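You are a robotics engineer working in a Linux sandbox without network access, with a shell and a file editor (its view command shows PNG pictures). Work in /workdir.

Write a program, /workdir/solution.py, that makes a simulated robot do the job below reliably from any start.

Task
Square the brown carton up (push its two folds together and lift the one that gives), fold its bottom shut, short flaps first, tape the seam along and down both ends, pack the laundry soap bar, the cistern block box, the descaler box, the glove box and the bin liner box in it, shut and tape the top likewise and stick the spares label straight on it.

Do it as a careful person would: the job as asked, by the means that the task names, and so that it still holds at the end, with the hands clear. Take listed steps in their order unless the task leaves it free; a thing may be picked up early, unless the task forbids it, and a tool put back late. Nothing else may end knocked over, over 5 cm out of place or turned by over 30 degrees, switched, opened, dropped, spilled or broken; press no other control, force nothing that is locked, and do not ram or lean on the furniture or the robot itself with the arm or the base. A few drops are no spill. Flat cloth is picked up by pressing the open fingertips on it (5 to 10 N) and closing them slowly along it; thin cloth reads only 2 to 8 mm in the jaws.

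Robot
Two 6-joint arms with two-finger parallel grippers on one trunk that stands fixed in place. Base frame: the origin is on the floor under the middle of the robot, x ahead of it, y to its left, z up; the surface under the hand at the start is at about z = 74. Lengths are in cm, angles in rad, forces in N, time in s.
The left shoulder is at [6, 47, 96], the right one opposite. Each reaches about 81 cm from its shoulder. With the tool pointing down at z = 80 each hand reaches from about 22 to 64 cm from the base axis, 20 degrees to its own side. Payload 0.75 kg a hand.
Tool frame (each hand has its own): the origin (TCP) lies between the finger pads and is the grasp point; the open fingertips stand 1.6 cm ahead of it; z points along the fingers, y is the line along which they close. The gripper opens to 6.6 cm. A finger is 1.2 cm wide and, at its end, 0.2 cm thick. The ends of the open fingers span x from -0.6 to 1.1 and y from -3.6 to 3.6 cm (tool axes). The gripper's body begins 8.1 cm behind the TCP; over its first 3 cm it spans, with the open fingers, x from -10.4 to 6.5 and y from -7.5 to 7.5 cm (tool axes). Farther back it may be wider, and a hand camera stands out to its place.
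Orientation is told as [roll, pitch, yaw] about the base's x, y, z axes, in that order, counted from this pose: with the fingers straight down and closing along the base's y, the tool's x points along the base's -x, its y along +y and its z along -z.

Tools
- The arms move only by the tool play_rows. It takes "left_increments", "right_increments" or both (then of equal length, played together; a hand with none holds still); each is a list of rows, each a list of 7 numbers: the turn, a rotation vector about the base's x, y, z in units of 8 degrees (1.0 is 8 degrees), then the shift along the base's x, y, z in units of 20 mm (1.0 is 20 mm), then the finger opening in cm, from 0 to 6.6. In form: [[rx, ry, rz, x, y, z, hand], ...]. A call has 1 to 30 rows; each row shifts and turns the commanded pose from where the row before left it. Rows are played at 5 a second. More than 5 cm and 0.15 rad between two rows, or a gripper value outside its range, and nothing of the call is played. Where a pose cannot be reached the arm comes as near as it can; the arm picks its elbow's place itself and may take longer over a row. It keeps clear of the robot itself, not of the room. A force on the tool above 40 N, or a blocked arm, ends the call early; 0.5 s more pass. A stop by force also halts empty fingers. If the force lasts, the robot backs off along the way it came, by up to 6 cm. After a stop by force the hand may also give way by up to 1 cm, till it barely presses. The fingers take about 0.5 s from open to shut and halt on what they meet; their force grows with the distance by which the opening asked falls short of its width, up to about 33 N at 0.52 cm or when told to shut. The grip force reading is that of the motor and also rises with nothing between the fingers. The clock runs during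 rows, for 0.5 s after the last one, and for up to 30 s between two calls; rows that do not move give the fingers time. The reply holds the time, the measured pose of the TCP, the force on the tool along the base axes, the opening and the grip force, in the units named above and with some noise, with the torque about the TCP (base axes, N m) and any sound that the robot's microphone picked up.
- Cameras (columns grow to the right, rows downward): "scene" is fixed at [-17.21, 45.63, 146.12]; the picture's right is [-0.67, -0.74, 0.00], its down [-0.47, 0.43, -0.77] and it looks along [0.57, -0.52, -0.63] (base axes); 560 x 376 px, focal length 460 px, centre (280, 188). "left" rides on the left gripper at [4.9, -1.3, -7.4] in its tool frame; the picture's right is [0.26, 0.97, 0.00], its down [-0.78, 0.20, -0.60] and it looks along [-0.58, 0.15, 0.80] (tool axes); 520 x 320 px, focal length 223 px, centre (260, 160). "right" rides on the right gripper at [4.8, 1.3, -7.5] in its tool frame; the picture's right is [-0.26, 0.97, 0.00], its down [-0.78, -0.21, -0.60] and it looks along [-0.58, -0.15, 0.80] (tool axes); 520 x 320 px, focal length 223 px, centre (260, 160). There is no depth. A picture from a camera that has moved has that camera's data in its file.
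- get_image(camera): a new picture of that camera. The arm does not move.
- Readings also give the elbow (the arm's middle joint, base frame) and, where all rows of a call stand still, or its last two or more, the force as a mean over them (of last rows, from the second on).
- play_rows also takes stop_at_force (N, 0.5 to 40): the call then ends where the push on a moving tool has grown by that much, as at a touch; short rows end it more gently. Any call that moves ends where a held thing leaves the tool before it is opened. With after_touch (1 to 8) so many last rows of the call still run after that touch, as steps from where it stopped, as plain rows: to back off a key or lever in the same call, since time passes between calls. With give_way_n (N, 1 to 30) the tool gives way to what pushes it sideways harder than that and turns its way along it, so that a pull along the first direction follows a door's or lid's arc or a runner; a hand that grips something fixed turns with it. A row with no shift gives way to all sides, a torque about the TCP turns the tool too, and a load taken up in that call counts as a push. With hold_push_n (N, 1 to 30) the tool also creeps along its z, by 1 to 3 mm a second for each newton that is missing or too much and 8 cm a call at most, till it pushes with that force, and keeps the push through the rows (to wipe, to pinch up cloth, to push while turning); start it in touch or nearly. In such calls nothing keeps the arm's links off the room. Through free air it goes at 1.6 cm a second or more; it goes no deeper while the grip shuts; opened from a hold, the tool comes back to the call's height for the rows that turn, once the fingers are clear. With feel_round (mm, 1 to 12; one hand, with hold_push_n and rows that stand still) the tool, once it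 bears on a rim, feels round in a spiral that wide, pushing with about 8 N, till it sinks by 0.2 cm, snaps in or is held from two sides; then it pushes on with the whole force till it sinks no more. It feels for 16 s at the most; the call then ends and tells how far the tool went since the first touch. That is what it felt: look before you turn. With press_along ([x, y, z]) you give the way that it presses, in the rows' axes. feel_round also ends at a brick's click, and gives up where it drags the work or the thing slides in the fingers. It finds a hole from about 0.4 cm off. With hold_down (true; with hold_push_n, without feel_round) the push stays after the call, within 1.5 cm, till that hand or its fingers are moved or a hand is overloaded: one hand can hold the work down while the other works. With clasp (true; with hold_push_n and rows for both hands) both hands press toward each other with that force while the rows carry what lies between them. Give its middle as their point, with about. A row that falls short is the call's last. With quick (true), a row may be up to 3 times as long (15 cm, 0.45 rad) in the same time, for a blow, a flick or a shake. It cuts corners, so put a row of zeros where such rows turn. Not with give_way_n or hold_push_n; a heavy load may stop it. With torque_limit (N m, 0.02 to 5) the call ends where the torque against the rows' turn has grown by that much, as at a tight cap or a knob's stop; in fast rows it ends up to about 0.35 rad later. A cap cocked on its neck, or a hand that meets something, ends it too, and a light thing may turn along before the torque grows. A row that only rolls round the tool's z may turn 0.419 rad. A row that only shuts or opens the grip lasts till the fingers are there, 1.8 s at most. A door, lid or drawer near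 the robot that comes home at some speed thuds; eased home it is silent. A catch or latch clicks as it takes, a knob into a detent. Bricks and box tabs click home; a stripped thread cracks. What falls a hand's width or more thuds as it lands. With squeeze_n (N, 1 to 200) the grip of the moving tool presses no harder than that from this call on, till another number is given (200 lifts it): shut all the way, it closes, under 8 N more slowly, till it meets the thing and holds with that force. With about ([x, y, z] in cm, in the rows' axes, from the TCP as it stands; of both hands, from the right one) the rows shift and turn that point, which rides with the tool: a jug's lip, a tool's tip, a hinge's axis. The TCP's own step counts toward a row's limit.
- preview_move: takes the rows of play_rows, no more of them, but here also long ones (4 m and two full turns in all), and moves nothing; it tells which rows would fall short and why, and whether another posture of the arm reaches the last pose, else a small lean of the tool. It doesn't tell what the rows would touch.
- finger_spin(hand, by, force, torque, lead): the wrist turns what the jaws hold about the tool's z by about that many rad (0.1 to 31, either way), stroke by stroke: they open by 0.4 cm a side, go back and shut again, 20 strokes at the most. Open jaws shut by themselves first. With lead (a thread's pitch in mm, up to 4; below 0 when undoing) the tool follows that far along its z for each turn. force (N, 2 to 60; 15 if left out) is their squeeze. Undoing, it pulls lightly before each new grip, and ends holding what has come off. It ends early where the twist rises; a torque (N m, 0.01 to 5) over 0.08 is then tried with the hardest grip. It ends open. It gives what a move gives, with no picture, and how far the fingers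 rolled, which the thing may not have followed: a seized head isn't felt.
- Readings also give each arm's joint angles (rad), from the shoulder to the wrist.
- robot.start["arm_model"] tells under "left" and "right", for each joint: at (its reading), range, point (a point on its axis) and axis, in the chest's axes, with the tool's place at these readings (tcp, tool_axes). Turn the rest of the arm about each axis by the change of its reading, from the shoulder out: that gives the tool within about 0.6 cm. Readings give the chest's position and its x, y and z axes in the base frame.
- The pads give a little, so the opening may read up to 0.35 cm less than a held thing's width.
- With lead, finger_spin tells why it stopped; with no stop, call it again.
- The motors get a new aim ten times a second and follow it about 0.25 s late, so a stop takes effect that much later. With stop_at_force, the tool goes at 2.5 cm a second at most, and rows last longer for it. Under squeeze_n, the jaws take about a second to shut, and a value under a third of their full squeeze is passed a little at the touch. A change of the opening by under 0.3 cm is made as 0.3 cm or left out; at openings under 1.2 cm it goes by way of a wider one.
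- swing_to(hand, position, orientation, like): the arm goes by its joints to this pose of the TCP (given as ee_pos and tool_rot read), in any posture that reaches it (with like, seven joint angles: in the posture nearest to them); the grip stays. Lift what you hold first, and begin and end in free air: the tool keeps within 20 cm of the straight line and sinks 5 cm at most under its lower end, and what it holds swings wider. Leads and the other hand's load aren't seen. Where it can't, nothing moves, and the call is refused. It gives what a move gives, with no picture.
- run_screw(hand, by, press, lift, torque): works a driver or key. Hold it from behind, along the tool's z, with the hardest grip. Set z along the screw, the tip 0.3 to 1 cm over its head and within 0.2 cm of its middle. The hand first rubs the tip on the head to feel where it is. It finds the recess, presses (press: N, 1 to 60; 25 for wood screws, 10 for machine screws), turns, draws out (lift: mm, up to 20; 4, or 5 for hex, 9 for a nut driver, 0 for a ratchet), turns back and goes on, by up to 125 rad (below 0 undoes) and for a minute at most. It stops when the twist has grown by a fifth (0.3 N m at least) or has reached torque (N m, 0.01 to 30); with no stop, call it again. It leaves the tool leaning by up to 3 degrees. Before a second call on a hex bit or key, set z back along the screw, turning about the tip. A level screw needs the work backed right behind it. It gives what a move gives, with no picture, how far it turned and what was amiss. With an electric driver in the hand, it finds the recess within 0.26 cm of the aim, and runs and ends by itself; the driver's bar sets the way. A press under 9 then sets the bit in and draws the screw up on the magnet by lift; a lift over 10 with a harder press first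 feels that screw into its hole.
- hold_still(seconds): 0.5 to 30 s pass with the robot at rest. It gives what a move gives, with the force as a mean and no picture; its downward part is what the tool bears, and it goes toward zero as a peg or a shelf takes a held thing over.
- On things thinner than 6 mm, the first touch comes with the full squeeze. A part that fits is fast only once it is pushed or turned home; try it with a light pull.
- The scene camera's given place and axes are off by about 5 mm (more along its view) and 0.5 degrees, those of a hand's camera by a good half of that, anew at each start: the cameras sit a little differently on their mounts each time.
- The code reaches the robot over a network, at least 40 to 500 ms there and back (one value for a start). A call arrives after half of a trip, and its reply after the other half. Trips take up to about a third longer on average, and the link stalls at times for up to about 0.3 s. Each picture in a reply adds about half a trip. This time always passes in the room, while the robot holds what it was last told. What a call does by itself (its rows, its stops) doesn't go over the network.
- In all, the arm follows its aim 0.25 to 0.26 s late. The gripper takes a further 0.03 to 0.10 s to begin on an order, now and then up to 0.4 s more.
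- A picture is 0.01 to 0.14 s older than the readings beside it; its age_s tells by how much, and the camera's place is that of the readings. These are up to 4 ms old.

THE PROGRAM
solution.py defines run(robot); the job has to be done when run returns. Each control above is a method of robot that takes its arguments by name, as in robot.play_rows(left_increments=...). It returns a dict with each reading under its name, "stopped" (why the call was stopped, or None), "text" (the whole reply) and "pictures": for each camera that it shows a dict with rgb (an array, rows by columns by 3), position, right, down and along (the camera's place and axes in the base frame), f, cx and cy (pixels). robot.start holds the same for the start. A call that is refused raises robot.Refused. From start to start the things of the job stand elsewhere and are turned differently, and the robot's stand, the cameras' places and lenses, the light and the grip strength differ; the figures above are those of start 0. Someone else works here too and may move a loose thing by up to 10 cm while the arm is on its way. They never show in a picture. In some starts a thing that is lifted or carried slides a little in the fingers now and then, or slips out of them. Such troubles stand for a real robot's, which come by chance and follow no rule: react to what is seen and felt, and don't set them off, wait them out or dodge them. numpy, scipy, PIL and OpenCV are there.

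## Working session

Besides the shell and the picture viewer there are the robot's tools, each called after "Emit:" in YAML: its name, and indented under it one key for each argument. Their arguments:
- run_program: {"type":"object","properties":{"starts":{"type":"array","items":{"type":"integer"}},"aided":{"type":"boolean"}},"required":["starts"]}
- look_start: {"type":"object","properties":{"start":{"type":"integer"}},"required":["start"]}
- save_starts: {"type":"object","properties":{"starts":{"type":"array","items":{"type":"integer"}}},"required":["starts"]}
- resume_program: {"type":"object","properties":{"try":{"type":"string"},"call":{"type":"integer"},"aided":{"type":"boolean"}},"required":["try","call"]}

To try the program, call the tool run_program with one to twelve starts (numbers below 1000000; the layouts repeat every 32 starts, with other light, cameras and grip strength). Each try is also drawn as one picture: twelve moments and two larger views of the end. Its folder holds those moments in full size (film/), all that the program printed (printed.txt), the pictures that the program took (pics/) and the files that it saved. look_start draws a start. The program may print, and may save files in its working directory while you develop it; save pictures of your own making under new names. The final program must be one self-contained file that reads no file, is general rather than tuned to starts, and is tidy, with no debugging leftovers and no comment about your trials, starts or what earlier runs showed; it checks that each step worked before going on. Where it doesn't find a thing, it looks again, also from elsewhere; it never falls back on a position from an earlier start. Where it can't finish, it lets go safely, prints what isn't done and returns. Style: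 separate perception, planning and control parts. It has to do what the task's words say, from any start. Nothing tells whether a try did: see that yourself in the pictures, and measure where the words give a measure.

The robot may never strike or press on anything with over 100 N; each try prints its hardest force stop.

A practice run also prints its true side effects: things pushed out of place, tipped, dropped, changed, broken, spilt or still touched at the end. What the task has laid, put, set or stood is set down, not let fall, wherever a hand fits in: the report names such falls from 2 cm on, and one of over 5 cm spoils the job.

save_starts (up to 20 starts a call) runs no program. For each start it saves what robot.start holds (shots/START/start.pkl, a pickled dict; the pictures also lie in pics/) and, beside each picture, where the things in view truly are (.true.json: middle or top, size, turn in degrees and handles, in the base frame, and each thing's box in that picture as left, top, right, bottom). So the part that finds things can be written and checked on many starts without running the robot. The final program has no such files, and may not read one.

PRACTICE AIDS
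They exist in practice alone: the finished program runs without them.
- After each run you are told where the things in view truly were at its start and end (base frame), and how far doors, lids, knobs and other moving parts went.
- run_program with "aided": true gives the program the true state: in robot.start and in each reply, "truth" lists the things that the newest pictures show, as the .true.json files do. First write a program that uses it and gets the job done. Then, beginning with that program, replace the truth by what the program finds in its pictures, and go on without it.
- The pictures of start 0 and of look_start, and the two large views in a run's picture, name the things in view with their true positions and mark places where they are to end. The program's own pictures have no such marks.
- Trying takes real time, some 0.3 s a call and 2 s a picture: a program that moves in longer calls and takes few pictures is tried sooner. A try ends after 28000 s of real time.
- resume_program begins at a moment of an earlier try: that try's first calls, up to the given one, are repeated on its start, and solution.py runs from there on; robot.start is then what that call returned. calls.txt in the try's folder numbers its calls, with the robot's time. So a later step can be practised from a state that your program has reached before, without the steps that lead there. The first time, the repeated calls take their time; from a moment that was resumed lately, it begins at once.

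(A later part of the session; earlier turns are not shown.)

View /workdir/v/a.png

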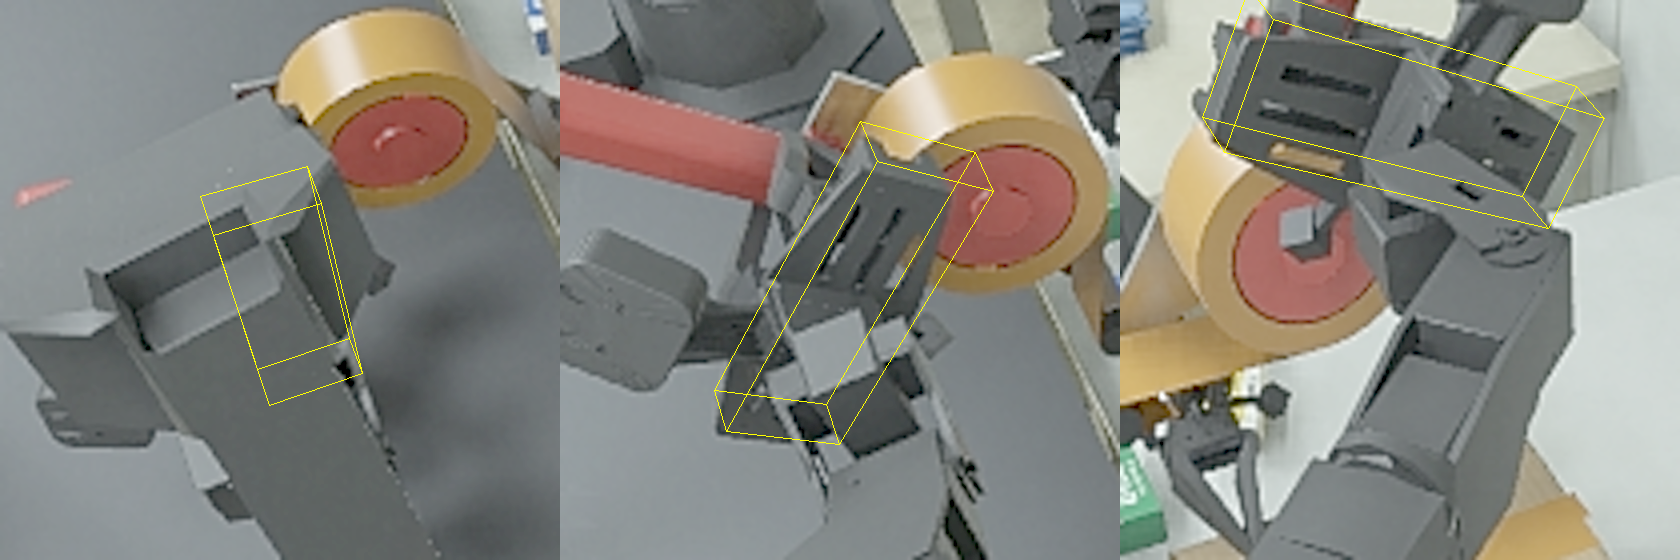

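```bash
cd /workdir && wc -l src/* && cat src/a_geometry.py src/c_travel.py
```

```text
  248 src/a_geometry.py
  154 src/b_perception.py
   86 src/c_travel.py
  200 src/d_plan.py
   97 src/dev.py
    6 src/devend.py
  180 src/e_control.py
   15 src/exp.py
  134 src/f_job.py
  221 src/lib0.py
   48 src/x0.py
 1389 total
"""Erect a flat carton, tape its bottom, pack it, tape its top and label it.

Parts, in order: geometry, arm model, perception, planning, control, the job.
Lengths are in cm, angles in degrees unless they are joint angles.
"""
from collections import namedtuple
from functools import partial

import cv2
import numpy as np
from scipy import ndimage, optimize, sparse
from scipy.sparse import csgraph
from scipy.spatial.distance import cdist
from scipy.spatial.transform import Rotation

# ======================================================================
# Geometry
# ======================================================================

X, Y, Z = np.eye(3)
DOWN = np.diag([-1.0, 1.0, -1.0])
HANDS = ("left", "right")
SIDE = {"left": Y, "right": -Y}
OTHER = {"left": "right", "right": "left"}
OPEN = 6.6
TIP = 1.6

Pose = namedtuple("Pose", "p R grip push", defaults=[np.zeros(3)])


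class Failure(Exception):
    """A step of the job could not be done."""


def vec(*values):
    return np.array(values, float)


def unit(v):
    return np.asarray(v, float) / np.linalg.norm(v)


def sind(a):
    return np.sin(np.radians(a))


def cosd(a):
    return np.cos(np.radians(a))


def heading(v):
    return np.degrees(np.arctan2(v[1], v[0]))


def wrap(angle, period=360.0):
    return (angle + period / 2) % period - period / 2


def from_rotvec(w):
    return cv2.Rodrigues(np.asarray(w, float))[0]


def to_rotvec(R):
    return Rotation.from_matrix(R).as_rotvec()


def rot(axis, angle):
    return from_rotvec(unit(axis) * np.radians(angle))


def tool_axes(z, x):
    """Tool orientation with the fingers along z and the camera's side toward x."""
    z = unit(z)
    x = unit(x - z * (x @ z))
    return np.column_stack([x, np.cross(z, x), z])


def shifted(pose, by, grip=None):
    return Pose(pose.p + by, pose.R, pose.grip if grip is None else grip)


def line(a, b, step=1.5, turn=0.08):
    """Poses from a (left out) to b."""
    w = to_rotvec(b.R @ a.R.T)
    n = int(np.ceil(max(np.linalg.norm(b.p - a.p) / step, np.linalg.norm(w) / turn,
                        np.linalg.norm(b.push - a.push) / 4, 1e-6)))
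    return [Pose(a.p + (b.p - a.p) * t, from_rotvec(w * t) @ a.R, b.grip, a.push + (b.push - a.push) * t)
            for t in np.arange(1, n + 1) / n]


def sweep(pose_at, keys, step=1.0, turn=0.08):
    """Poses of pose_at(*key) as its arguments run evenly through the keys."""
    path = [pose_at(*keys[0])]
    for a, b in zip(keys, keys[1:]):
        a, b = vec(*a), vec(*b)
        middle, end = pose_at(*(a + b) / 2), pose_at(*b)
        n = len(line(path[-1], middle, step, turn)) + len(line(middle, end, step, turn))
        path += [pose_at(*(a + (b - a) * t)) for t in np.arange(1, n + 1) / n]
    return path


def sweep_both(pose_at, keys, step=1.0, turn=0.08):
    """The same for both hands, in step; pose_at takes the hand first."""
    keys = np.array(keys, float)
    even = [keys[0]]
    for a, b in zip(keys, keys[1:]):
        n = max(len(sweep(partial(pose_at, hand), (a, b), step, turn)) for hand in HANDS)
        even += list(np.linspace(a, b, n)[1:])
    return {hand: [pose_at(hand, *key) for key in even] for hand in HANDS}


def gauss_newton(residuals, values, step=1e-3):
    """One step toward the least sum of squares."""
    now = residuals(values)
    slopes = np.column_stack([(residuals(values + d) - now) / step for d in np.eye(len(values)) * step])
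    return values - np.linalg.lstsq(slopes, now, rcond=None)[0]


class Frame:
    """A place and three axes."""

    def __init__(self, p, R):
        self.p, self.R = np.asarray(p, float), np.asarray(R, float)

    @property
    def yaw(self):
        return heading(self.R[:, 0])

    def out(self, points):
        return np.asarray(points, float) @ self.R.T + self.p

    def into(self, points):
        return (np.asarray(points, float) - self.p) @ self.R

    def pose(self, local):
        return Pose(self.out(local.p), self.R @ local.R, local.grip, self.R @ local.push)


class Block(Frame):
    """A box, given by its middle, axes and size."""

    def __init__(self, p, R, size):
        super().__init__(p, R)
        self.size = np.asarray(size, float)

    def distance(self, points):
        d = np.abs(self.into(points)) - self.size / 2
        return np.linalg.norm(np.maximum(d, 0), axis=-1) + np.minimum(d.max(axis=-1), 0)

    def surface(self, spacing=2.5):
        ticks = [np.linspace(-1, 1, int(np.ceil(s / spacing)) + 1) for s in self.size]
        grid = np.stack(np.meshgrid(*ticks), -1).reshape(-1, 3)
        return self.out(grid[np.abs(grid).max(1) == 1] * self.size / 2)


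def span(low, high):
    """The upright block between two corners."""
    low, high = vec(*low), vec(*high)
    return Block((low + high) / 2, np.eye(3), high - low)


# ======================================================================
# Arm model
# ======================================================================

UPPER_ARM, FOREARM, HAND_LENGTH, ELBOW_OFFSET = 30.58, 30.0, 20.0, 0.196
REACH = 59.4
JOINT_LOW = vec(-3.0, -1.75, 0.1, -2.92, -1.74, -2.92)
JOINT_HIGH = vec(3.0, 1.18, 3.0, 2.92, 2.11, 2.92)
FRICTION_LAG = np.radians([0.17, 0.56, 0.45, 0.2, 0.22, 0.18])
GRAVITY_SAG = np.radians([0.0, 0.92, 0.8, 1.0, 1.05, 0.0]) / 50
STIFFNESS = 100 * vec(43, 265, 227, 78, 37, 10.4)
FLANGE = np.array([[0.0, 0, 1], [0, 1, 0], [-1, 0, 0]])

GRIPPER_BODY = np.vstack([span(low, high).surface() for low, high in (
    ((-2.5, -7.5, -9.9), (2.5, 7.5, -7.4)),
    ((4.5, -2.5, -8.8), (6.5, 2.5, -6.6)),
    ((-11.5, -2.3, -14.2), (-6.5, 2.3, -10.1)),
    ((-3.5, -3.5, -22.4), (3.5, 3.5, -9.9)))])
FINGER = np.array([(s * w, y, TIP - d) for s in (-1, 1) for d, w, t in (
    (0, 0.5, 0.2), (1.5, 1.0, 0.9), (3, 1.5, 1.6), (5, 2.1, 2.5), (7, 2.5, 2.5)) for y in (0, t)])


def gripper_points(grip):
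    finger = FINGER + Y * grip / 2
    return np.vstack([finger, finger * (1, -1, 1), GRIPPER_BODY])


def shoulder(hand):
    return vec(6, 0, 96) + 47 * SIDE[hand]


def forward(hand, q):
    """TCP, tool axes, and each joint's point and axis."""
    sign = -SIDE[hand][1]
    waist = from_rotvec(Z * sign * q[0])
    fore = waist @ from_rotvec(Y * (q[1] + q[2] - np.pi / 2))
    rolled = fore @ from_rotvec(X * sign * q[3])
    R = rolled @ from_rotvec(Y * q[4]) @ from_rotvec(X * sign * q[5]) @ FLANGE
    base = shoulder(hand)
    elbow = base + waist @ from_rotvec(Y * (q[1] + ELBOW_OFFSET)) @ Z * UPPER_ARM
    wrist = elbow + fore[:, 0] * FOREARM
    points = np.array([base, base, elbow, wrist, wrist, wrist])
    axes = np.array([sign * Z, waist[:, 1], waist[:, 1], sign * fore[:, 0], rolled[:, 1], sign * R[:, 2]])
    return wrist + HAND_LENGTH * R[:, 2], R, points, axes


def postures(hand, pose):
    """All joint angles that reach the pose."""
    sign = -SIDE[hand][1]
    w = pose.p - HAND_LENGTH * pose.R[:, 2] - shoulder(hand)
    dist = np.linalg.norm(w)
    if not 12 < dist < REACH:
        return []
    waist, rise = np.arctan2(w[1], w[0]), np.arcsin(w[2] / dist)
    at_shoulder = np.arccos((UPPER_ARM ** 2 + dist ** 2 - FOREARM ** 2) / (2 * UPPER_ARM * dist))
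    pitch = np.arccos((FOREARM ** 2 + dist ** 2 - UPPER_ARM ** 2) / (2 * FOREARM * dist)) - rise
    lift = np.pi / 2 - rise - at_shoulder - ELBOW_OFFSET
    W = (from_rotvec(Z * waist) @ from_rotvec(Y * pitch)).T @ pose.R @ FLANGE.T
    found = [vec(sign * waist, lift, pitch + np.pi / 2 - lift,
                 sign * np.arctan2(f * W[1, 0], -f * W[2, 0]),
                 f * np.arccos(np.clip(W[0, 0], -1, 1)),
                 sign * np.arctan2(f * W[0, 1], f * W[0, 2])) for f in (1, -1)]
    return [q for q in found if (q > JOINT_LOW).all() and (q < JOINT_HIGH).all()]


def track(hand, path, q):
    """Joint angles along a path that begins near q; None if the arm cannot follow it."""
    joints = []
    for pose in path:
        near = [n for n in postures(hand, pose) if np.abs(n - q).max() < 0.7]
        if not near:
            return None
        q = near[0]
        joints.append(q)
    return joints


def entries(hand, path):
    """The postures at the path's first pose from which all of it can be followed."""
    return [q for q in postures(hand, path[0]) if track(hand, path, q)]


def ease(hand, path):
    """How far (rad) the best way of following a path stays from the joints' ends and from a straight wrist."""
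    runs = [np.array(run) for q in postures(hand, path[0]) if (run := track(hand, path, q))]
    return max((min((run - JOINT_LOW).min(), (JOINT_HIGH - run).min(), np.abs(run[:, 4]).min()) for run in runs),
               default=-1.0)


# ======================================================================
# Planning: free moves
# ======================================================================

PLATFORM = span((-30, -65, 60), (17.7, 65, 83))


def body_balls(hand, q, grip, load=None):
    """Centres and radii of balls that cover an arm, its gripper and its load."""
    p, R, points, _ = forward(hand, q)
    local = gripper_points(grip) if load is None else np.vstack([gripper_points(grip), load])
    links = np.vstack([np.linspace(points[0], points[2], 7)[4:], np.linspace(points[2], points[3], 8)[1:]])
    return np.vstack([local @ R.T + p, links]), np.r_[np.zeros(len(local)), np.full(len(links), 4.5)]


class Room:
    """What one arm has to keep clear of."""

    def __init__(self, hand, table, blocks, other_arm, grip, load):
        self.hand, self.table, self.grip, self.load = hand, table, grip, load
        self.blocks = [PLATFORM, Block(shoulder(hand) - 6 * Z, np.eye(3), (16, 16, 20)), *blocks]
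        self.other_arm = other_arm

    def clearance(self, q):
        centres, radii = body_balls(self.hand, q, self.grip, self.load)
        gaps = [centres[:, 2] - self.table] + [b.distance(centres) for b in self.blocks]
        if self.other_arm is not None:
            gaps.append((cdist(centres, self.other_arm[0]) - self.other_arm[1]).min(1) - 2.0)
        return (np.min(gaps, axis=0) - radii).min()

    def is_free(self, a, b, margin):
        """Whether the straight way in joint space keeps the margin, or what its ends have of it."""
        n = int(np.abs((b - a) * (60, 60, 45, 25, 25, 20)).sum() / 4) + 2
        first, last = (min(margin, self.clearance(q) - 0.3) for q in (a, b))
        order = sorted(range(1, n), key=lambda k: (k % 4, abs(k - n / 2)))
        return all(self.clearance(a + (b - a) * k / n) >= min(margin, first + 0.2 * (k - 1), last + 0.2 * (n - 1 - k))
                   for k in order)

    def route(self, start, goal, margin=2.5):
        """Joint-space waypoints from start to goal, or None."""
        if self.is_free(start, goal, margin):
            return [start, goal]
        stops = []
        for q in (start, goal):
            p, R = forward(self.hand, q)[:2]
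            inward = unit((shoulder(self.hand) - p) * (1, 1, 0))
            for by in (6 * Z, -7 * R[:, 2], 10 * Z + 6 * inward, 18 * Z + 12 * inward, 8 * Z + 15 * SIDE[self.hand]):
                stops += postures(self.hand, Pose(p + by, R, 0))
        rng = np.random.default_rng(0)
        for spread in np.linspace(0.15, 0.7, 60):
            q = start + (goal - start) * rng.uniform() + rng.normal(0, spread, 6) - vec(0, 0.3, 0, 0, 0, 0)
            stops.append(np.clip(q, JOINT_LOW + 0.25, JOINT_HIGH - 0.1))
        nodes = [start, goal] + [q for q in stops if abs(q[4]) > 0.3 and self.clearance(q) > margin + 0.5]
        cost = cdist(*[np.array(nodes) * (2, 2, 1.5, 0.7, 1, 0.5)] * 2) + 0.3
        checked = {(0, 1)}
        cost[0, 1] = np.inf
        for _ in range(300):
            before = csgraph.dijkstra(cost, indices=0, return_predecessors=True)[1]
            if before[1] < 0:
                return None
            chain = [1]
            while chain[0] != 0:
                chain.insert(0, before[chain[0]])
            for a, b in zip(chain, chain[1:]):
                if (a, b) not in checked and not self.is_free(nodes[a], nodes[b], margin):
                    cost[a, b] = np.inf
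                    break
                checked.add((a, b))
            else:
                return [nodes[k] for k in chain]
        return None


def joint_steps(hand, a, b):
    """An eased run of joint angles from a (left out) to b, each step fit for a row."""
    n = 2
    while True:
        run = [a + (b - a) * (1 - np.cos(np.pi * k / n)) / 2 for k in range(n + 1)]
        poses = [forward(hand, q)[:2] for q in run]
        if np.abs(np.diff(run, axis=0)).max() < 0.2 and all(
                np.linalg.norm(u[0] - v[0]) < 3.2 and np.trace(u[1] @ v[1].T) > 1 + 2 * np.cos(0.12)
                for u, v in zip(poses, poses[1:])):
            return run[1:]
        n += 1 + n // 6
```

```bash
cd /workdir && cat src/d_plan.py
```

```text
# ======================================================================
# Planning: the hands' paths at the carton
# ======================================================================

HALF_LENGTH, HALF_WIDTH, WALL, FLAP = 12.2, 8.7, 10.6, 8.3


def chained(stages):
    """Stages of keys, each beginning with the last key of the one before."""
    before = [[]] + [keys[-1:] for keys in stages.values()]
    return {stage: last + keys for last, (stage, keys) in zip(before, stages.items())}


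def upright(x, y, z, yaw):
    return Frame((x, y, z), rot(Z, yaw))


Folds = namedtuple("Folds", "x y z yaw opening slant left right skew grip left_depth right_depth squeeze gap",
                   defaults=(0, -70, -70, 0, OPEN, 0.7, 0, 0, 0))


def fold_pose(hand, *key):
    """A hand with its lower fingertip at one of the two folds of the carton, seen as a four-sided tube.

    x, y is the tube's middle, z the height of its lowest edge and yaw the way from the left
    fold to the right one. Its walls stand at `opening` to each other, the lower long one at
    `slant`. `left` and `right` tell how steeply the hands point, the depths how far past the
    folds their fingertips reach.
    """
    k, inward = Folds(*key), SIDE[hand][1]

    def way(angle, sign=1):
        return vec(sign * cosd(angle), 0, sind(angle))
    long, short = 12.1 * way(k.slant), 8.6 * way(k.slant + k.opening)
    slope, depth, skew = (k.left, k.left_depth, k.skew) if hand == "left" else (k.right, k.right_depth, 0)
    z, across = way(slope, inward), inward * unit(long + short)
    tips = -inward * (long + short) - k.gap * across + depth * z + k.grip / 2 * way(slope + 90, inward)
    R = tool_axes(z, -Y) @ rot(Y, -skew)
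    tube = upright(k.x, k.y, k.z + 0.4 + short[2] - long[2], k.yaw)
    return tube.pose(Pose(tips - TIP * R[:, 2], R, k.grip, k.squeeze * across))


def squaring_keys(flat, bed, skew, rise=0.0):
    """By stages, from above the flat carton to the squared tube, lying on a long wall at `bed`.

    The right fold gives only if it is pushed at the height of its crease; `rise` trims that height.
    """
    def lying(opening, **more):
        middle = flat.out(8.6 * (cosd(opening) - 1) * X)
        return Folds(*middle, flat.yaw, opening, skew=skew, right_depth=-rise)._replace(**more)
    apart, pressed = lying(2, gap=1.2), lying(2, squeeze=11)
    ajar = lying(40, left=-45, right=-72, squeeze=4, left_depth=0.5)
    lifted = lying(70, z=flat.p[2] + 1, slant=-25, left=-15, right=-35, grip=2, squeeze=3.5, left_depth=0.1)
    square = Folds(*bed.p + Z, bed.yaw, 95, -36, 0, -30, grip=1.5, left_depth=0.1, squeeze=3)
    bent = square._replace(opening=132, slant=-45, left=5, squeeze=2)
    tipped = square._replace(z=bed.p[2], opening=98, slant=-12, left=-30, right=-50, grip=0)
    down = tipped._replace(opening=82, slant=0, left=-48, right=-60, squeeze=0)
    return {
        "reach": [apart._replace(z=apart.z + 9), apart._replace(z=apart.z + 1.5)],
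        "touch": [apart._replace(z=apart.z + 1.5), apart._replace(right_depth=1.5)],
        "press": [apart, lying(2), pressed],
        "open": [pressed, lying(12, left=-67, right=-72, squeeze=11), lying(25, left=-57, right=-75, squeeze=7), ajar],
        "bend": [ajar, lying(52, slant=-8, left=-33, right=-55, grip=3, squeeze=3.5, left_depth=0.1), lifted, square, bent],
        "lay": [bent, square._replace(opening=108, z=bed.p[2], grip=0), tipped, down],
        "leave": [down, down._replace(gap=3, z=down.z + 2.5), down._replace(gap=5, z=down.z + 14)]}


def carry_pose(x, y, z, yaw, roll, shear, lean, grip):
    """The right hand pinching a long flap of the tube whose middle is at x, y, z; at roll 90 it lies, that flap on top."""
    R = rot(Y, -lean) @ DOWN
    tips = -HALF_WIDTH * rot(Z, shear) @ Y + (WALL / 2 + FLAP - 3.4) * Z
    return Frame((x, y, z), rot(Z, yaw) @ rot(X, -roll)).pose(Pose(tips - TIP * R[:, 2], R, grip))


def standing_up(bed, goal, lean):
    """From the tube lying on its bed to the tube on end at the goal."""
    yaw, over = bed.yaw + 180, bed.p + 23 * Z
    keys = [(*bed.p + 9 * Z, yaw, 90), (*bed.p + 14 * Z, yaw, 85), (*over, yaw - 10, 45), (*over, yaw - 45, 5),
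            (*goal.p + 23 * Z, goal.yaw, 0), (*goal.p + (WALL / 2 + FLAP + 0.2) * Z, goal.yaw, 0)]
    return sweep(carry_pose, [(*key, 0, lean, 0) for key in keys])


def short_flap_pose(hinge, outward, toward_arm, radius, angle, lean, grip, tilt=14, past=2.0):
    """The outer fingertip on a short flap at some angle, with the hand leaning inward."""
    def along(a):
        return Z * cosd(a) - outward * sind(a)
    z = -(along(lean) * cosd(tilt) + toward_arm * sind(tilt))
    tip = hinge + radius * along(angle) - past * toward_arm
    return Pose(tip - TIP * z - along(lean - 90) * grip / 2, tool_axes(z, toward_arm), grip)


def wedge_pose(height, grip=OPEN, along=0.0, across=5.3, tilt=4):
    """Carton frame: the right hand's open fingers in the gap between the short flaps."""
    z = -Y * sind(tilt) - Z * cosd(tilt)
    return Pose(vec(along, -across, height) - TIP * z, tool_axes(z, Y), grip)


def long_flap_pose(hand, along, radius, angle, slope, sole, grip, down=0.0, push=0.0):
    """Carton frame: a hand from its side, on that side's long flap by the point `sole` cm behind its lower fingertip."""
    side = SIDE[hand]
    z = -side * cosd(slope) - Z * sind(slope)
    up = Z * cosd(slope) - side * sind(slope)
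    touch = X * along + side * (HALF_WIDTH - radius * sind(angle)) + Z * (0.2 + radius * cosd(angle) + 0.2 * sind(angle))
    return Pose(touch + (sole - TIP) * z + (grip / 2 + 0.2 + 0.47 * sole) * up, tool_axes(z, X), grip,
                -down * Z - push * side)


def long_flap_keys(hand):
    """By stages. The flap is drawn over by its edge under some pressure, which keeps the light carton from sliding.

    A finger that slid on the flap would drag the carton, so it changes its hold only above the sprung-back flap.
    """
    def by_edge(angle, down=0):
        return 8.3, angle, 26, 2.5, OPEN, down

    def by_tip(angle, down=0, radius=5.5):
        return radius, angle, 40, 0, OPEN, down
    clear = (9.5, 32, 40, 0, OPEN)
    stages = {
        "draw": [(12, 0, 10, 2.5, 2), (8.3, 0, 10, 2.5, 2), (8.3, 0, 10, 2.5, 2, 10), (8.3, 10, 10, 2.5, 2, 10, 2),
                 (8.3, 25, 12, 2.5, 2, 6, 1), (8.3, 42, 15, 2.5, 2, 4), (8.3, 58, 20, 2.5, 2, 3)],
        "crease": [(8.3, 58, 20, 2.5, 2, 3), (8.3, 70, 26, 2.5, 2, 2), by_edge(82, 2), by_edge(90, 6)],
        "hold": [by_edge(90, 6), by_edge(38), clear, by_tip(35), by_tip(90), by_tip(90, 6)],
        "both": [by_tip(90, 6), by_tip(35), clear, by_edge(38), by_edge(90), by_edge(90, 7)],
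        "aside": [by_edge(90, 7), by_edge(65), (4, 40, 30, 0, 0), (3.5, 90, 30, 0, 0), (3.5, 90, 30, 0, 0, 9)]}
    along = -7.5 if hand == "left" else 6.0
    return {stage: [(along, *key, 0, 0)[:8] for key in keys] for stage, keys in stages.items()}


# ======================================================================
# Planning: the tape gun
# ======================================================================

# The gun's frame: origin where the handle begins, x toward the roller, y toward the roll, z up as it lies.
ROLLER, NOSE = vec(16.2, -3.3, 0), vec(17.2, -3.3, -2.9)
GUN_BODY = np.vstack([span((-13.3, -1.1, -1.1), (0, 1.1, 1.1)).surface(), span((0, -2, -2.9), (11, 8, 2.9)).surface(),
                      span((11, -4.5, -2.9), (17.4, 0, 2.9)).surface()])
GUN_GRASP = Pose(vec(-1.7, 0, -1.1), tool_axes(rot(Y, -15) @ -Z, X), 0.0)
GUN_IN_TOOL = Frame(-GUN_GRASP.p @ GUN_GRASP.R, GUN_GRASP.R.T)


def holding(gun, held, push=np.zeros(3)):
    """The tool's pose that puts the gun, which lies at `held` in the tool's frame, at `gun`."""
    R = gun.R @ held.R.T
    return Pose(gun.p - R @ held.p, R, 0.0, push)


def gun_raising(gun, held):
    """From lying to steep, with the nose on the table: a level gun would swivel in the jaws."""
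    def at(pitch, back):
        R = gun.R @ rot(Y, pitch)
        return holding(Frame(gun.out(NOSE - back * X) - R @ NOSE, R), held)
    return sweep(at, [(0, 0), (52, 9.5 + np.clip(gun.p[0] - 36, 0, 16))], 0.8, 0.05)


def gun_swing():
    """Joint angles by which the hanging gun goes round the outside to the taping posture."""
    poses = [tool_axes(rot(Z, a) @ X, -Z) for a in (-100, 60)]
    return [next(q for q in postures("right", Pose(vec(34, -42, 113) + HAND_LENGTH * R[:, 2], R, 0)) if q[3] < 0)
            for R in poses]


def roller_pose(held, along, height, lean, push_along=0.0, push_up=0.0):
    """Carton frame: the gun with its roller at a place on the seam's plane, its handle leaning toward the robot."""
    u, v = X * sind(lean) - Z * cosd(lean), X * cosd(lean) + Z * sind(lean)
    R = np.column_stack([u, v, np.cross(u, v)])
    return holding(Frame(vec(along, 0, height) - R @ ROLLER, R), held, vec(push_along, 0, push_up))


def taping_keys():
    """By stages: up the far end wall, along the seam toward the robot, and down the near end wall."""
    stages = {
        "reach": [(17, 5, 10), (15.5, -3, 10), (15, -4, 10)],
        "begin": [(13.6, -4, 10), (13.6, -4, 10, -2.5, 0), (13.6, 0, 10, -2.5, 2), (13.6, 2, 10, 0, 3), (12, 2.6, 5, -1, 2),
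                  (11, 1.6, 0, -2, -4), (7, 1.6, -8, -2, -5), (1, 1.6, -8, -2, -5)],
        "end": [(-6, 1.6, -5, -2, -5), (-12, 1.6, 5, -2, -4), (-13.6, 1, 25, -2, -2), (-13.8, -1, 48, 0, -2),
                (-13.6, -3, 48, 3, -3), (-13.6, -7.5, 48, 3, -3)],
        "cut": [(-13.6, -7.5, 30, 3, -2)],
        "leave": [(-17, -7, 40), (-17, 5, 40)]}
    return chained({stage: [(*key, 0, 0)[:5] for key in keys] for stage, keys in stages.items()})


# ======================================================================
# Planning: places to look from
# ======================================================================

def camera_mount(hand):
    """A hand camera's frame in its tool's frame."""
    s = SIDE[hand][1]
    return Frame((4.83, -1.33 * s, -7.45), tool_axes(vec(-0.58, 0.15 * s, 0.8), vec(0.26 * s, 0.97, 0)))


def gaze(hand, eye, target, spin=0.0):
    """The tool's pose from which its camera, at `eye`, looks at the target."""
    along, mount = unit(vec(*target) - eye), camera_mount(hand)
    ahead = unit((eye - shoulder(hand)) * (1, 1, 0))
    R = rot(along, spin) @ tool_axes(along, np.cross(along, ahead + Z)) @ mount.R.T
    return Pose(eye - R @ mount.p, R, OPEN)
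```

```bash
cd /workdir && cat src/e_control.py src/f_job.py
```

```text
# ======================================================================
# Control
# ======================================================================

class Arm:
    """One arm: where it is meant to be, where it is read to be, and what it was told.

    The joints trail their aim by their friction and sag under their weight, so the
    aim is put ahead of the wanted pose by as much.
    """

    def __init__(self, hand, reading, calibration):
        self.hand, self.calibration = hand, calibration
        self.load, self.contact = None, np.zeros(3)
        self.slack, self.push = np.zeros(6), np.zeros(3)
        self.read(reading)
        self.grip = self.opening if reading[hand + "_grip_force"] < 3 else 0.0
        self.restart()
        self.aim = self.aim_for(self.q)

    def read(self, reading):
        self.opening = reading[self.hand + "_opening"]
        R = Rotation.from_euler("xyz", reading[self.hand + "_tool_rot"]).as_matrix() @ DOWN
        self.read_pose = Frame(reading[self.hand + "_ee_pos"], R)
        self.q_read = np.delete(reading[self.hand + "_joint angles"], 2)
        self.at = self.calibration.on_arm(self.hand, self.q_read, self.read_pose)

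    @property
    def want(self):
        return Pose(*forward(self.hand, self.q)[:2], self.grip, self.push)

    @property
    def give(self):
        """How far something holds the tool off its wanted place."""
        return self.at.p - self.want.p

    @property
    def lowest_tip(self):
        return min(self.at.out([(0, side * self.opening / 2, TIP) for side in (1, -1)]), key=lambda p: p[2])

    def stands_on(self, height):
        """A fingertip that rests on a known height tells the arm's own height best."""
        error = np.clip(height - self.lowest_tip[2], -0.5, 0.5) * Z
        self.calibration.foot[self.hand] += error
        self.at.p += error

    def aim_for(self, q):
        p, R, points, axes = forward(self.hand, q)
        sag = GRAVITY_SAG * np.cross(axes, p - points)[:, 2]
        bend = np.cross(axes, p + R @ self.contact - points) @ self.push / STIFFNESS
        ahead = FRICTION_LAG * self.slack + sag + bend
        p, R = forward(self.hand, q + ahead - self.calibration.offset[self.hand])[:2]
        return Frame(p - self.calibration.foot[self.hand], R)

    def row_to(self, q, grip, push=np.zeros(3)):
        self.push = push
        self.slack = np.clip(self.slack + (q - self.q) / np.radians(0.1), -1, 1)
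        aim = self.aim_for(q)
        turn, shift = to_rotvec(aim.R @ self.aim.R.T), aim.p - self.aim.p
        part = 1 / max(1, np.linalg.norm(turn) / 0.148, np.linalg.norm(shift) / 4.9)
        self.aim = Frame(self.aim.p + part * shift, from_rotvec(part * turn) @ self.aim.R)
        self.q, self.grip = q, float(np.clip(grip, 0, OPEN))
        return [*(np.degrees(part * turn) / 8).tolist(), *(part * shift / 2).tolist(), self.grip]

    def learn_offset(self):
        """In free air, what is left of the error is an error in the recorded aim."""
        twist = to_rotvec(self.at.R @ self.want.R.T)
        gain = 1.0 if np.linalg.norm(self.give) > 0.4 else 0.6
        self.aim = Frame(self.aim.p + gain * self.give, from_rotvec(gain * twist) @ self.aim.R)

    def restart(self):
        """Take the place where the arm has stopped as the wanted one."""
        q = self.q_read + self.calibration.offset[self.hand]
        self.q, self.aim = (track(self.hand, [self.at], q) or [q])[0], self.read_pose


class Body:
    """Both arms, moved along paths of poses."""

    def __init__(self, robot, world, calibration):
        self.robot, self.world = robot, world
        self.arm = {hand: Arm(hand, robot.start, calibration) for hand in HANDS}
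        self.reply = robot.start

    def take(self, reply):
        self.reply = reply
        for arm in self.arm.values():
            arm.read(reply)

    def play(self, runs, free=False, **options):
        """Play runs of (joint angles, grip) by hand; True if all of it was played."""
        length = max(len(run) for run in runs.values())
        calls = int(np.ceil(length / 30))
        for part in np.array_split(np.arange(length), calls):
            rows = {hand + "_increments": [self.arm[hand].row_to(*run[min(k, len(run) - 1)]) for k in part]
                    for hand, run in runs.items()}
            self.take(self.robot.play_rows(**rows, **options))
            if self.reply["stopped"] or "out of reach" in self.reply["text"]:
                for hand in HANDS if self.reply["stopped"] else runs:
                    self.arm[hand].restart()
                return False
        if free:
            for hand in runs:
                self.arm[hand].learn_offset()
        return True

    def follow(self, paths, **options):
        """Follow a path of poses with each named hand, at the same time."""
        runs, lead_in = {}, {hand: line(self.arm[hand].want, path[0]) for hand, path in paths.items()}
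        longest = max(map(len, lead_in.values()))
        for hand, path in paths.items():
            path = lead_in[hand] + lead_in[hand][-1:] * (longest - len(lead_in[hand])) + path[1:]
            joints = track(hand, path, self.arm[hand].q)
            if joints is None:
                raise Failure(f"the {hand} arm cannot follow its path")
            runs[hand] = [(q, pose.grip, pose.push) for q, pose in zip(joints, path)]
        return self.play(runs, **options)

    def move(self, hand, pose, step=1.5, **options):
        return self.follow({hand: line(self.arm[hand].want, pose, step)}, **options)

    def nudge(self, hand, by, step=1.5, **options):
        return self.move(hand, shifted(self.arm[hand].want, by), step, **options)

    def grip(self, hand, opening, **options):
        self.play({hand: [(self.arm[hand].q, opening, self.arm[hand].push)] * 3}, **options)
        return self.arm[hand].opening

    def wait(self, seconds):
        self.take(self.robot.hold_still(seconds=seconds))

    def room(self, hand, grip=OPEN, ignore=(), alone=False):
        other = self.arm[OTHER[hand]]
        balls = None if alone else body_balls(other.hand, other.q, other.grip, other.load)
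        return Room(hand, self.world.table, self.world.obstacles(ignore), balls, grip, self.arm[hand].load)

    def swing(self, hand, q):
        arm = self.arm[hand]
        aim = arm.aim_for(q)
        try:
            self.take(self.robot.swing_to(hand=hand, position=aim.p.tolist(), like=np.insert(q, 2, 0).tolist(),
                                          orientation=Rotation.from_matrix(aim.R @ DOWN).as_euler("xyz").tolist()))
        except self.robot.Refused:
            return False
        arm.q, arm.aim = q, aim
        return True

    def drive(self, hand, run, grip):
        """Play a run of joint angles. Rows cannot tell how a straight wrist is to bend, so a swing takes it past."""
        while run:
            bent = [abs(q[4]) > 0.22 for q in run] + [False, True]
            first = bent.index(False)
            past = bent.index(True, first)
            if past >= len(run):
                return self.play({hand: [(q, grip) for q in run]})
            if first and not self.play({hand: [(q, grip) for q in run[:first]]}):
                return False
            run = run[past:] if self.swing(hand, run[past]) else run[first:]
            if abs(run[0][4]) <= 0.22:
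                return self.play({hand: [(q, grip) for q in run]})
        return True

    def travel(self, hand, path, ignore=()):
        """Go through free air to the beginning of a path, in a posture fit for all of it."""
        arm, grip = self.arm[hand], path[0].grip
        room = self.room(hand, grip, ignore)
        for _ in range(3):
            goals = sorted(entries(hand, path), key=lambda q: np.abs(q - arm.q).sum() + 3 * (q[4] * arm.q[4] < 0))
            route = next(filter(None, (room.route(arm.q, goal) for goal in goals)), None)
            if route is None:
                raise Failure(f"the {hand} arm finds no way to where it has to go")
            run = [q for a, b in zip(route, route[1:]) for q in joint_steps(hand, a, b)]
            if self.drive(hand, run, grip) and np.linalg.norm(arm.give) < 3:
                arm.learn_offset()
                if np.abs(arm.q_read - arm.q).max() < 0.5:
                    return
            arm.restart()
        raise Failure(f"the {hand} arm is held up on its way")


# ======================================================================
# The job
# ======================================================================

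class Job:
    """The steps of the job, each made of looking, planning and moving."""

    def __init__(self, robot, world, body):
        self.robot, self.world, self.body, self.arm = robot, world, body, body.arm

    def rest(self, hand):
        self.body.travel(hand, [Pose(vec(30, 0, 104) + 46 * SIDE[hand], DOWN, OPEN)])

    def square_up(self, bed):
        flat = self.find_flat()

        def paths(stage, rise=0.0, way=1):
            return sweep_both(fold_pose, squaring_keys(flat, bed, 0, rise)[stage][::way], 0.8)
        for hand in HANDS:
            self.body.travel(hand, sum((paths(stage)[hand] for stage in squaring_keys(flat, bed, 0)), []))
        self.body.follow(paths("reach"), free=True)
        self.body.follow(paths("touch"))
        for arm in self.arm.values():
            arm.stands_on(self.world.table)
        self.prise(paths)
        for stage in ('bend','lay','leave'):
          for k in zip(*(lambda a:(a,a[1:]))(squaring_keys(flat, bed, 0)[stage])):
            self.body.follow(sweep_both(fold_pose,k,.8)); self.note(k[1].opening)
          if stage=='bend': self.body.wait(8)

    def prise(self, paths):
        """Push the folds together and lift the right one, until they have come nearer to each other."""
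        def apart():
            return np.linalg.norm(self.arm["left"].lowest_tip - self.arm["right"].lowest_tip)
        rise = 0.1
        for height in (1.08, 1.08, 1.08, 0.97, 0.97, 1.2, 1.2, 1.08):
            self.body.follow(paths("press", rise))
            miss, before = self.world.table + height - self.arm["right"].lowest_tip[2], apart()
            self.note(f'miss {miss:.2f} {before:.2f}')
            if abs(miss) < 0.14:
                self.body.follow(paths("open", rise))
                self.note(f'apart {apart():.2f}')
                if apart() < before - 1.2:
                    return
                self.body.follow(paths("open", rise, -1))
            self.body.follow(paths("press", rise, -1))
            rise += np.clip(0.8 * miss, -0.3, 0.3)
        raise Failure("the carton does not open")

    def carry(self, path):
        """Pinch the carton by a long flap, take it along the path and let it go."""
        ready = shifted(path[0], Z - 6 * path[0].R[:, 2], OPEN)
        self.body.travel("right", [ready] + line(ready, path[0]) + path)
        self.body.move("right", path[0]._replace(grip=OPEN), free=True)
        self.body.grip("right", 0)
        self.note(self.arm['right'].opening)
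        for k in range(0,len(path),15): self.body.follow({"right": path[k:k+15]}); self.note(k)
        self.body.grip("right", 3)
        self.body.nudge("right", 8 * Z)

    def fold_short_flap(self, end):
        tube = self.find_tube()
        lean = 25 * (end > 0)
        outward, hinge = end * tube.R @ rot(Z, tube.shear) @ X, tube.out(end * HALF_LENGTH * X)

        def path(*keys):
            return sweep(lambda *key: short_flap_pose(hinge, outward, np.cross(outward, Z) * end, *key), keys)
        pinch = path((5.5, 0, lean, 0))[0]
        over = [(5.5, 0, lean, 0), (5.5, lean, lean, 0), (5.5, 62, 55, 0), (5.5, 68, 42, OPEN), (5.5, 80, 15, OPEN),
                (5.5, 95, 0, OPEN), (5.5, 115, 0, OPEN), (5.5, 140, 0, OPEN)]
        back = path(over[-1], (5.5, 90, 0, OPEN), (5.5, 55, 0, OPEN))
        self.body.travel("right", [shifted(pinch, 7 * Z, 4 + lean / 8)] + path(*over) + back)
        self.body.move("right", shifted(pinch, 0, 4 + lean / 8))
        self.body.grip("right", 0)
        for k in zip(over, over[1:]):
            self.body.follow({"right": path(*k)})
            self.note(k[1])
        self.body.wait(8)
        self.body.follow({"right": back})
        self.body.nudge("right", 8 * Z)

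    def shut_long_flaps(self):
        """Fold the left flap while the right hand keeps the short ones down, then the right; the left hand holds both."""
        tube = self.find_tube()

        def path(hand, *stages):
            keys = [key for stage in stages for key in long_flap_keys(hand)[stage]]
            return [tube.pose(pose) for pose in sweep(partial(long_flap_pose, hand), keys)]

        def wedge(*keys):
            return [tube.pose(pose) for pose in sweep(wedge_pose, keys)]
        self.body.travel("right", wedge((11,), (-2.5,)))
        self.body.follow({"right": wedge((11,), (4,))}, free=True)
        self.body.travel("left", path("left", *long_flap_keys("left")))
        self.body.follow({"right": wedge((4,), (-2.5,))})
        self.note('wedge')
        self.body.follow({"left": path("left", "draw")})
        self.note('draw')
        self.body.follow({"right": wedge((-2.5, OPEN, 0), (0, 3, 0), (4, 3, 3), (12, 3, 3))})
        self.note('out')
        self.body.follow({"left": path("left", "crease")})
        self.note('crease')
        self.body.wait(4)
        self.body.follow({"left": path("left", "hold")})
        self.note('shut')
        tube = self.find_tube()
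        self.body.travel("right", path("right", "draw", "crease", "hold"))
        self.body.follow({"right": path("right", "draw", "crease")})
        self.note('crease')
        self.body.wait(4)
        self.body.follow({"right": path("right", "hold")})
        self.note('shut')
        self.body.follow({"left": path("left", "both")})
        self.note('both')
        self.body.nudge("right", 6 * Z - 4 * Y)
        self.note('off')

    def take_gun(self):
        gun, arm = self.find_gun(), self.arm["right"]
        for turn in range(0, 31, 2):
            up = gun_raising(Frame(gun.p, gun.R @ rot(Z, turn)), GUN_IN_TOOL)
            path = [shifted(up[0], 8 * Z, 5)] + up
            if any(q[5] > 0 for q in entries("right", path)):
                break
        self.body.travel("right", path)
        self.body.move("right", shifted(up[0], 0, 5))
        self.body.grip("right", 0)
        self.body.follow({"right": up})
        self.body.nudge("right", 8 * Z)
        arm.load = GUN_IN_TOOL.out(GUN_BODY)
        stops = [arm.q] + gun_swing()
        self.body.drive("right", [q for a, b in zip(stops, stops[1:]) for q in joint_steps("right", a, b)], 0)
```

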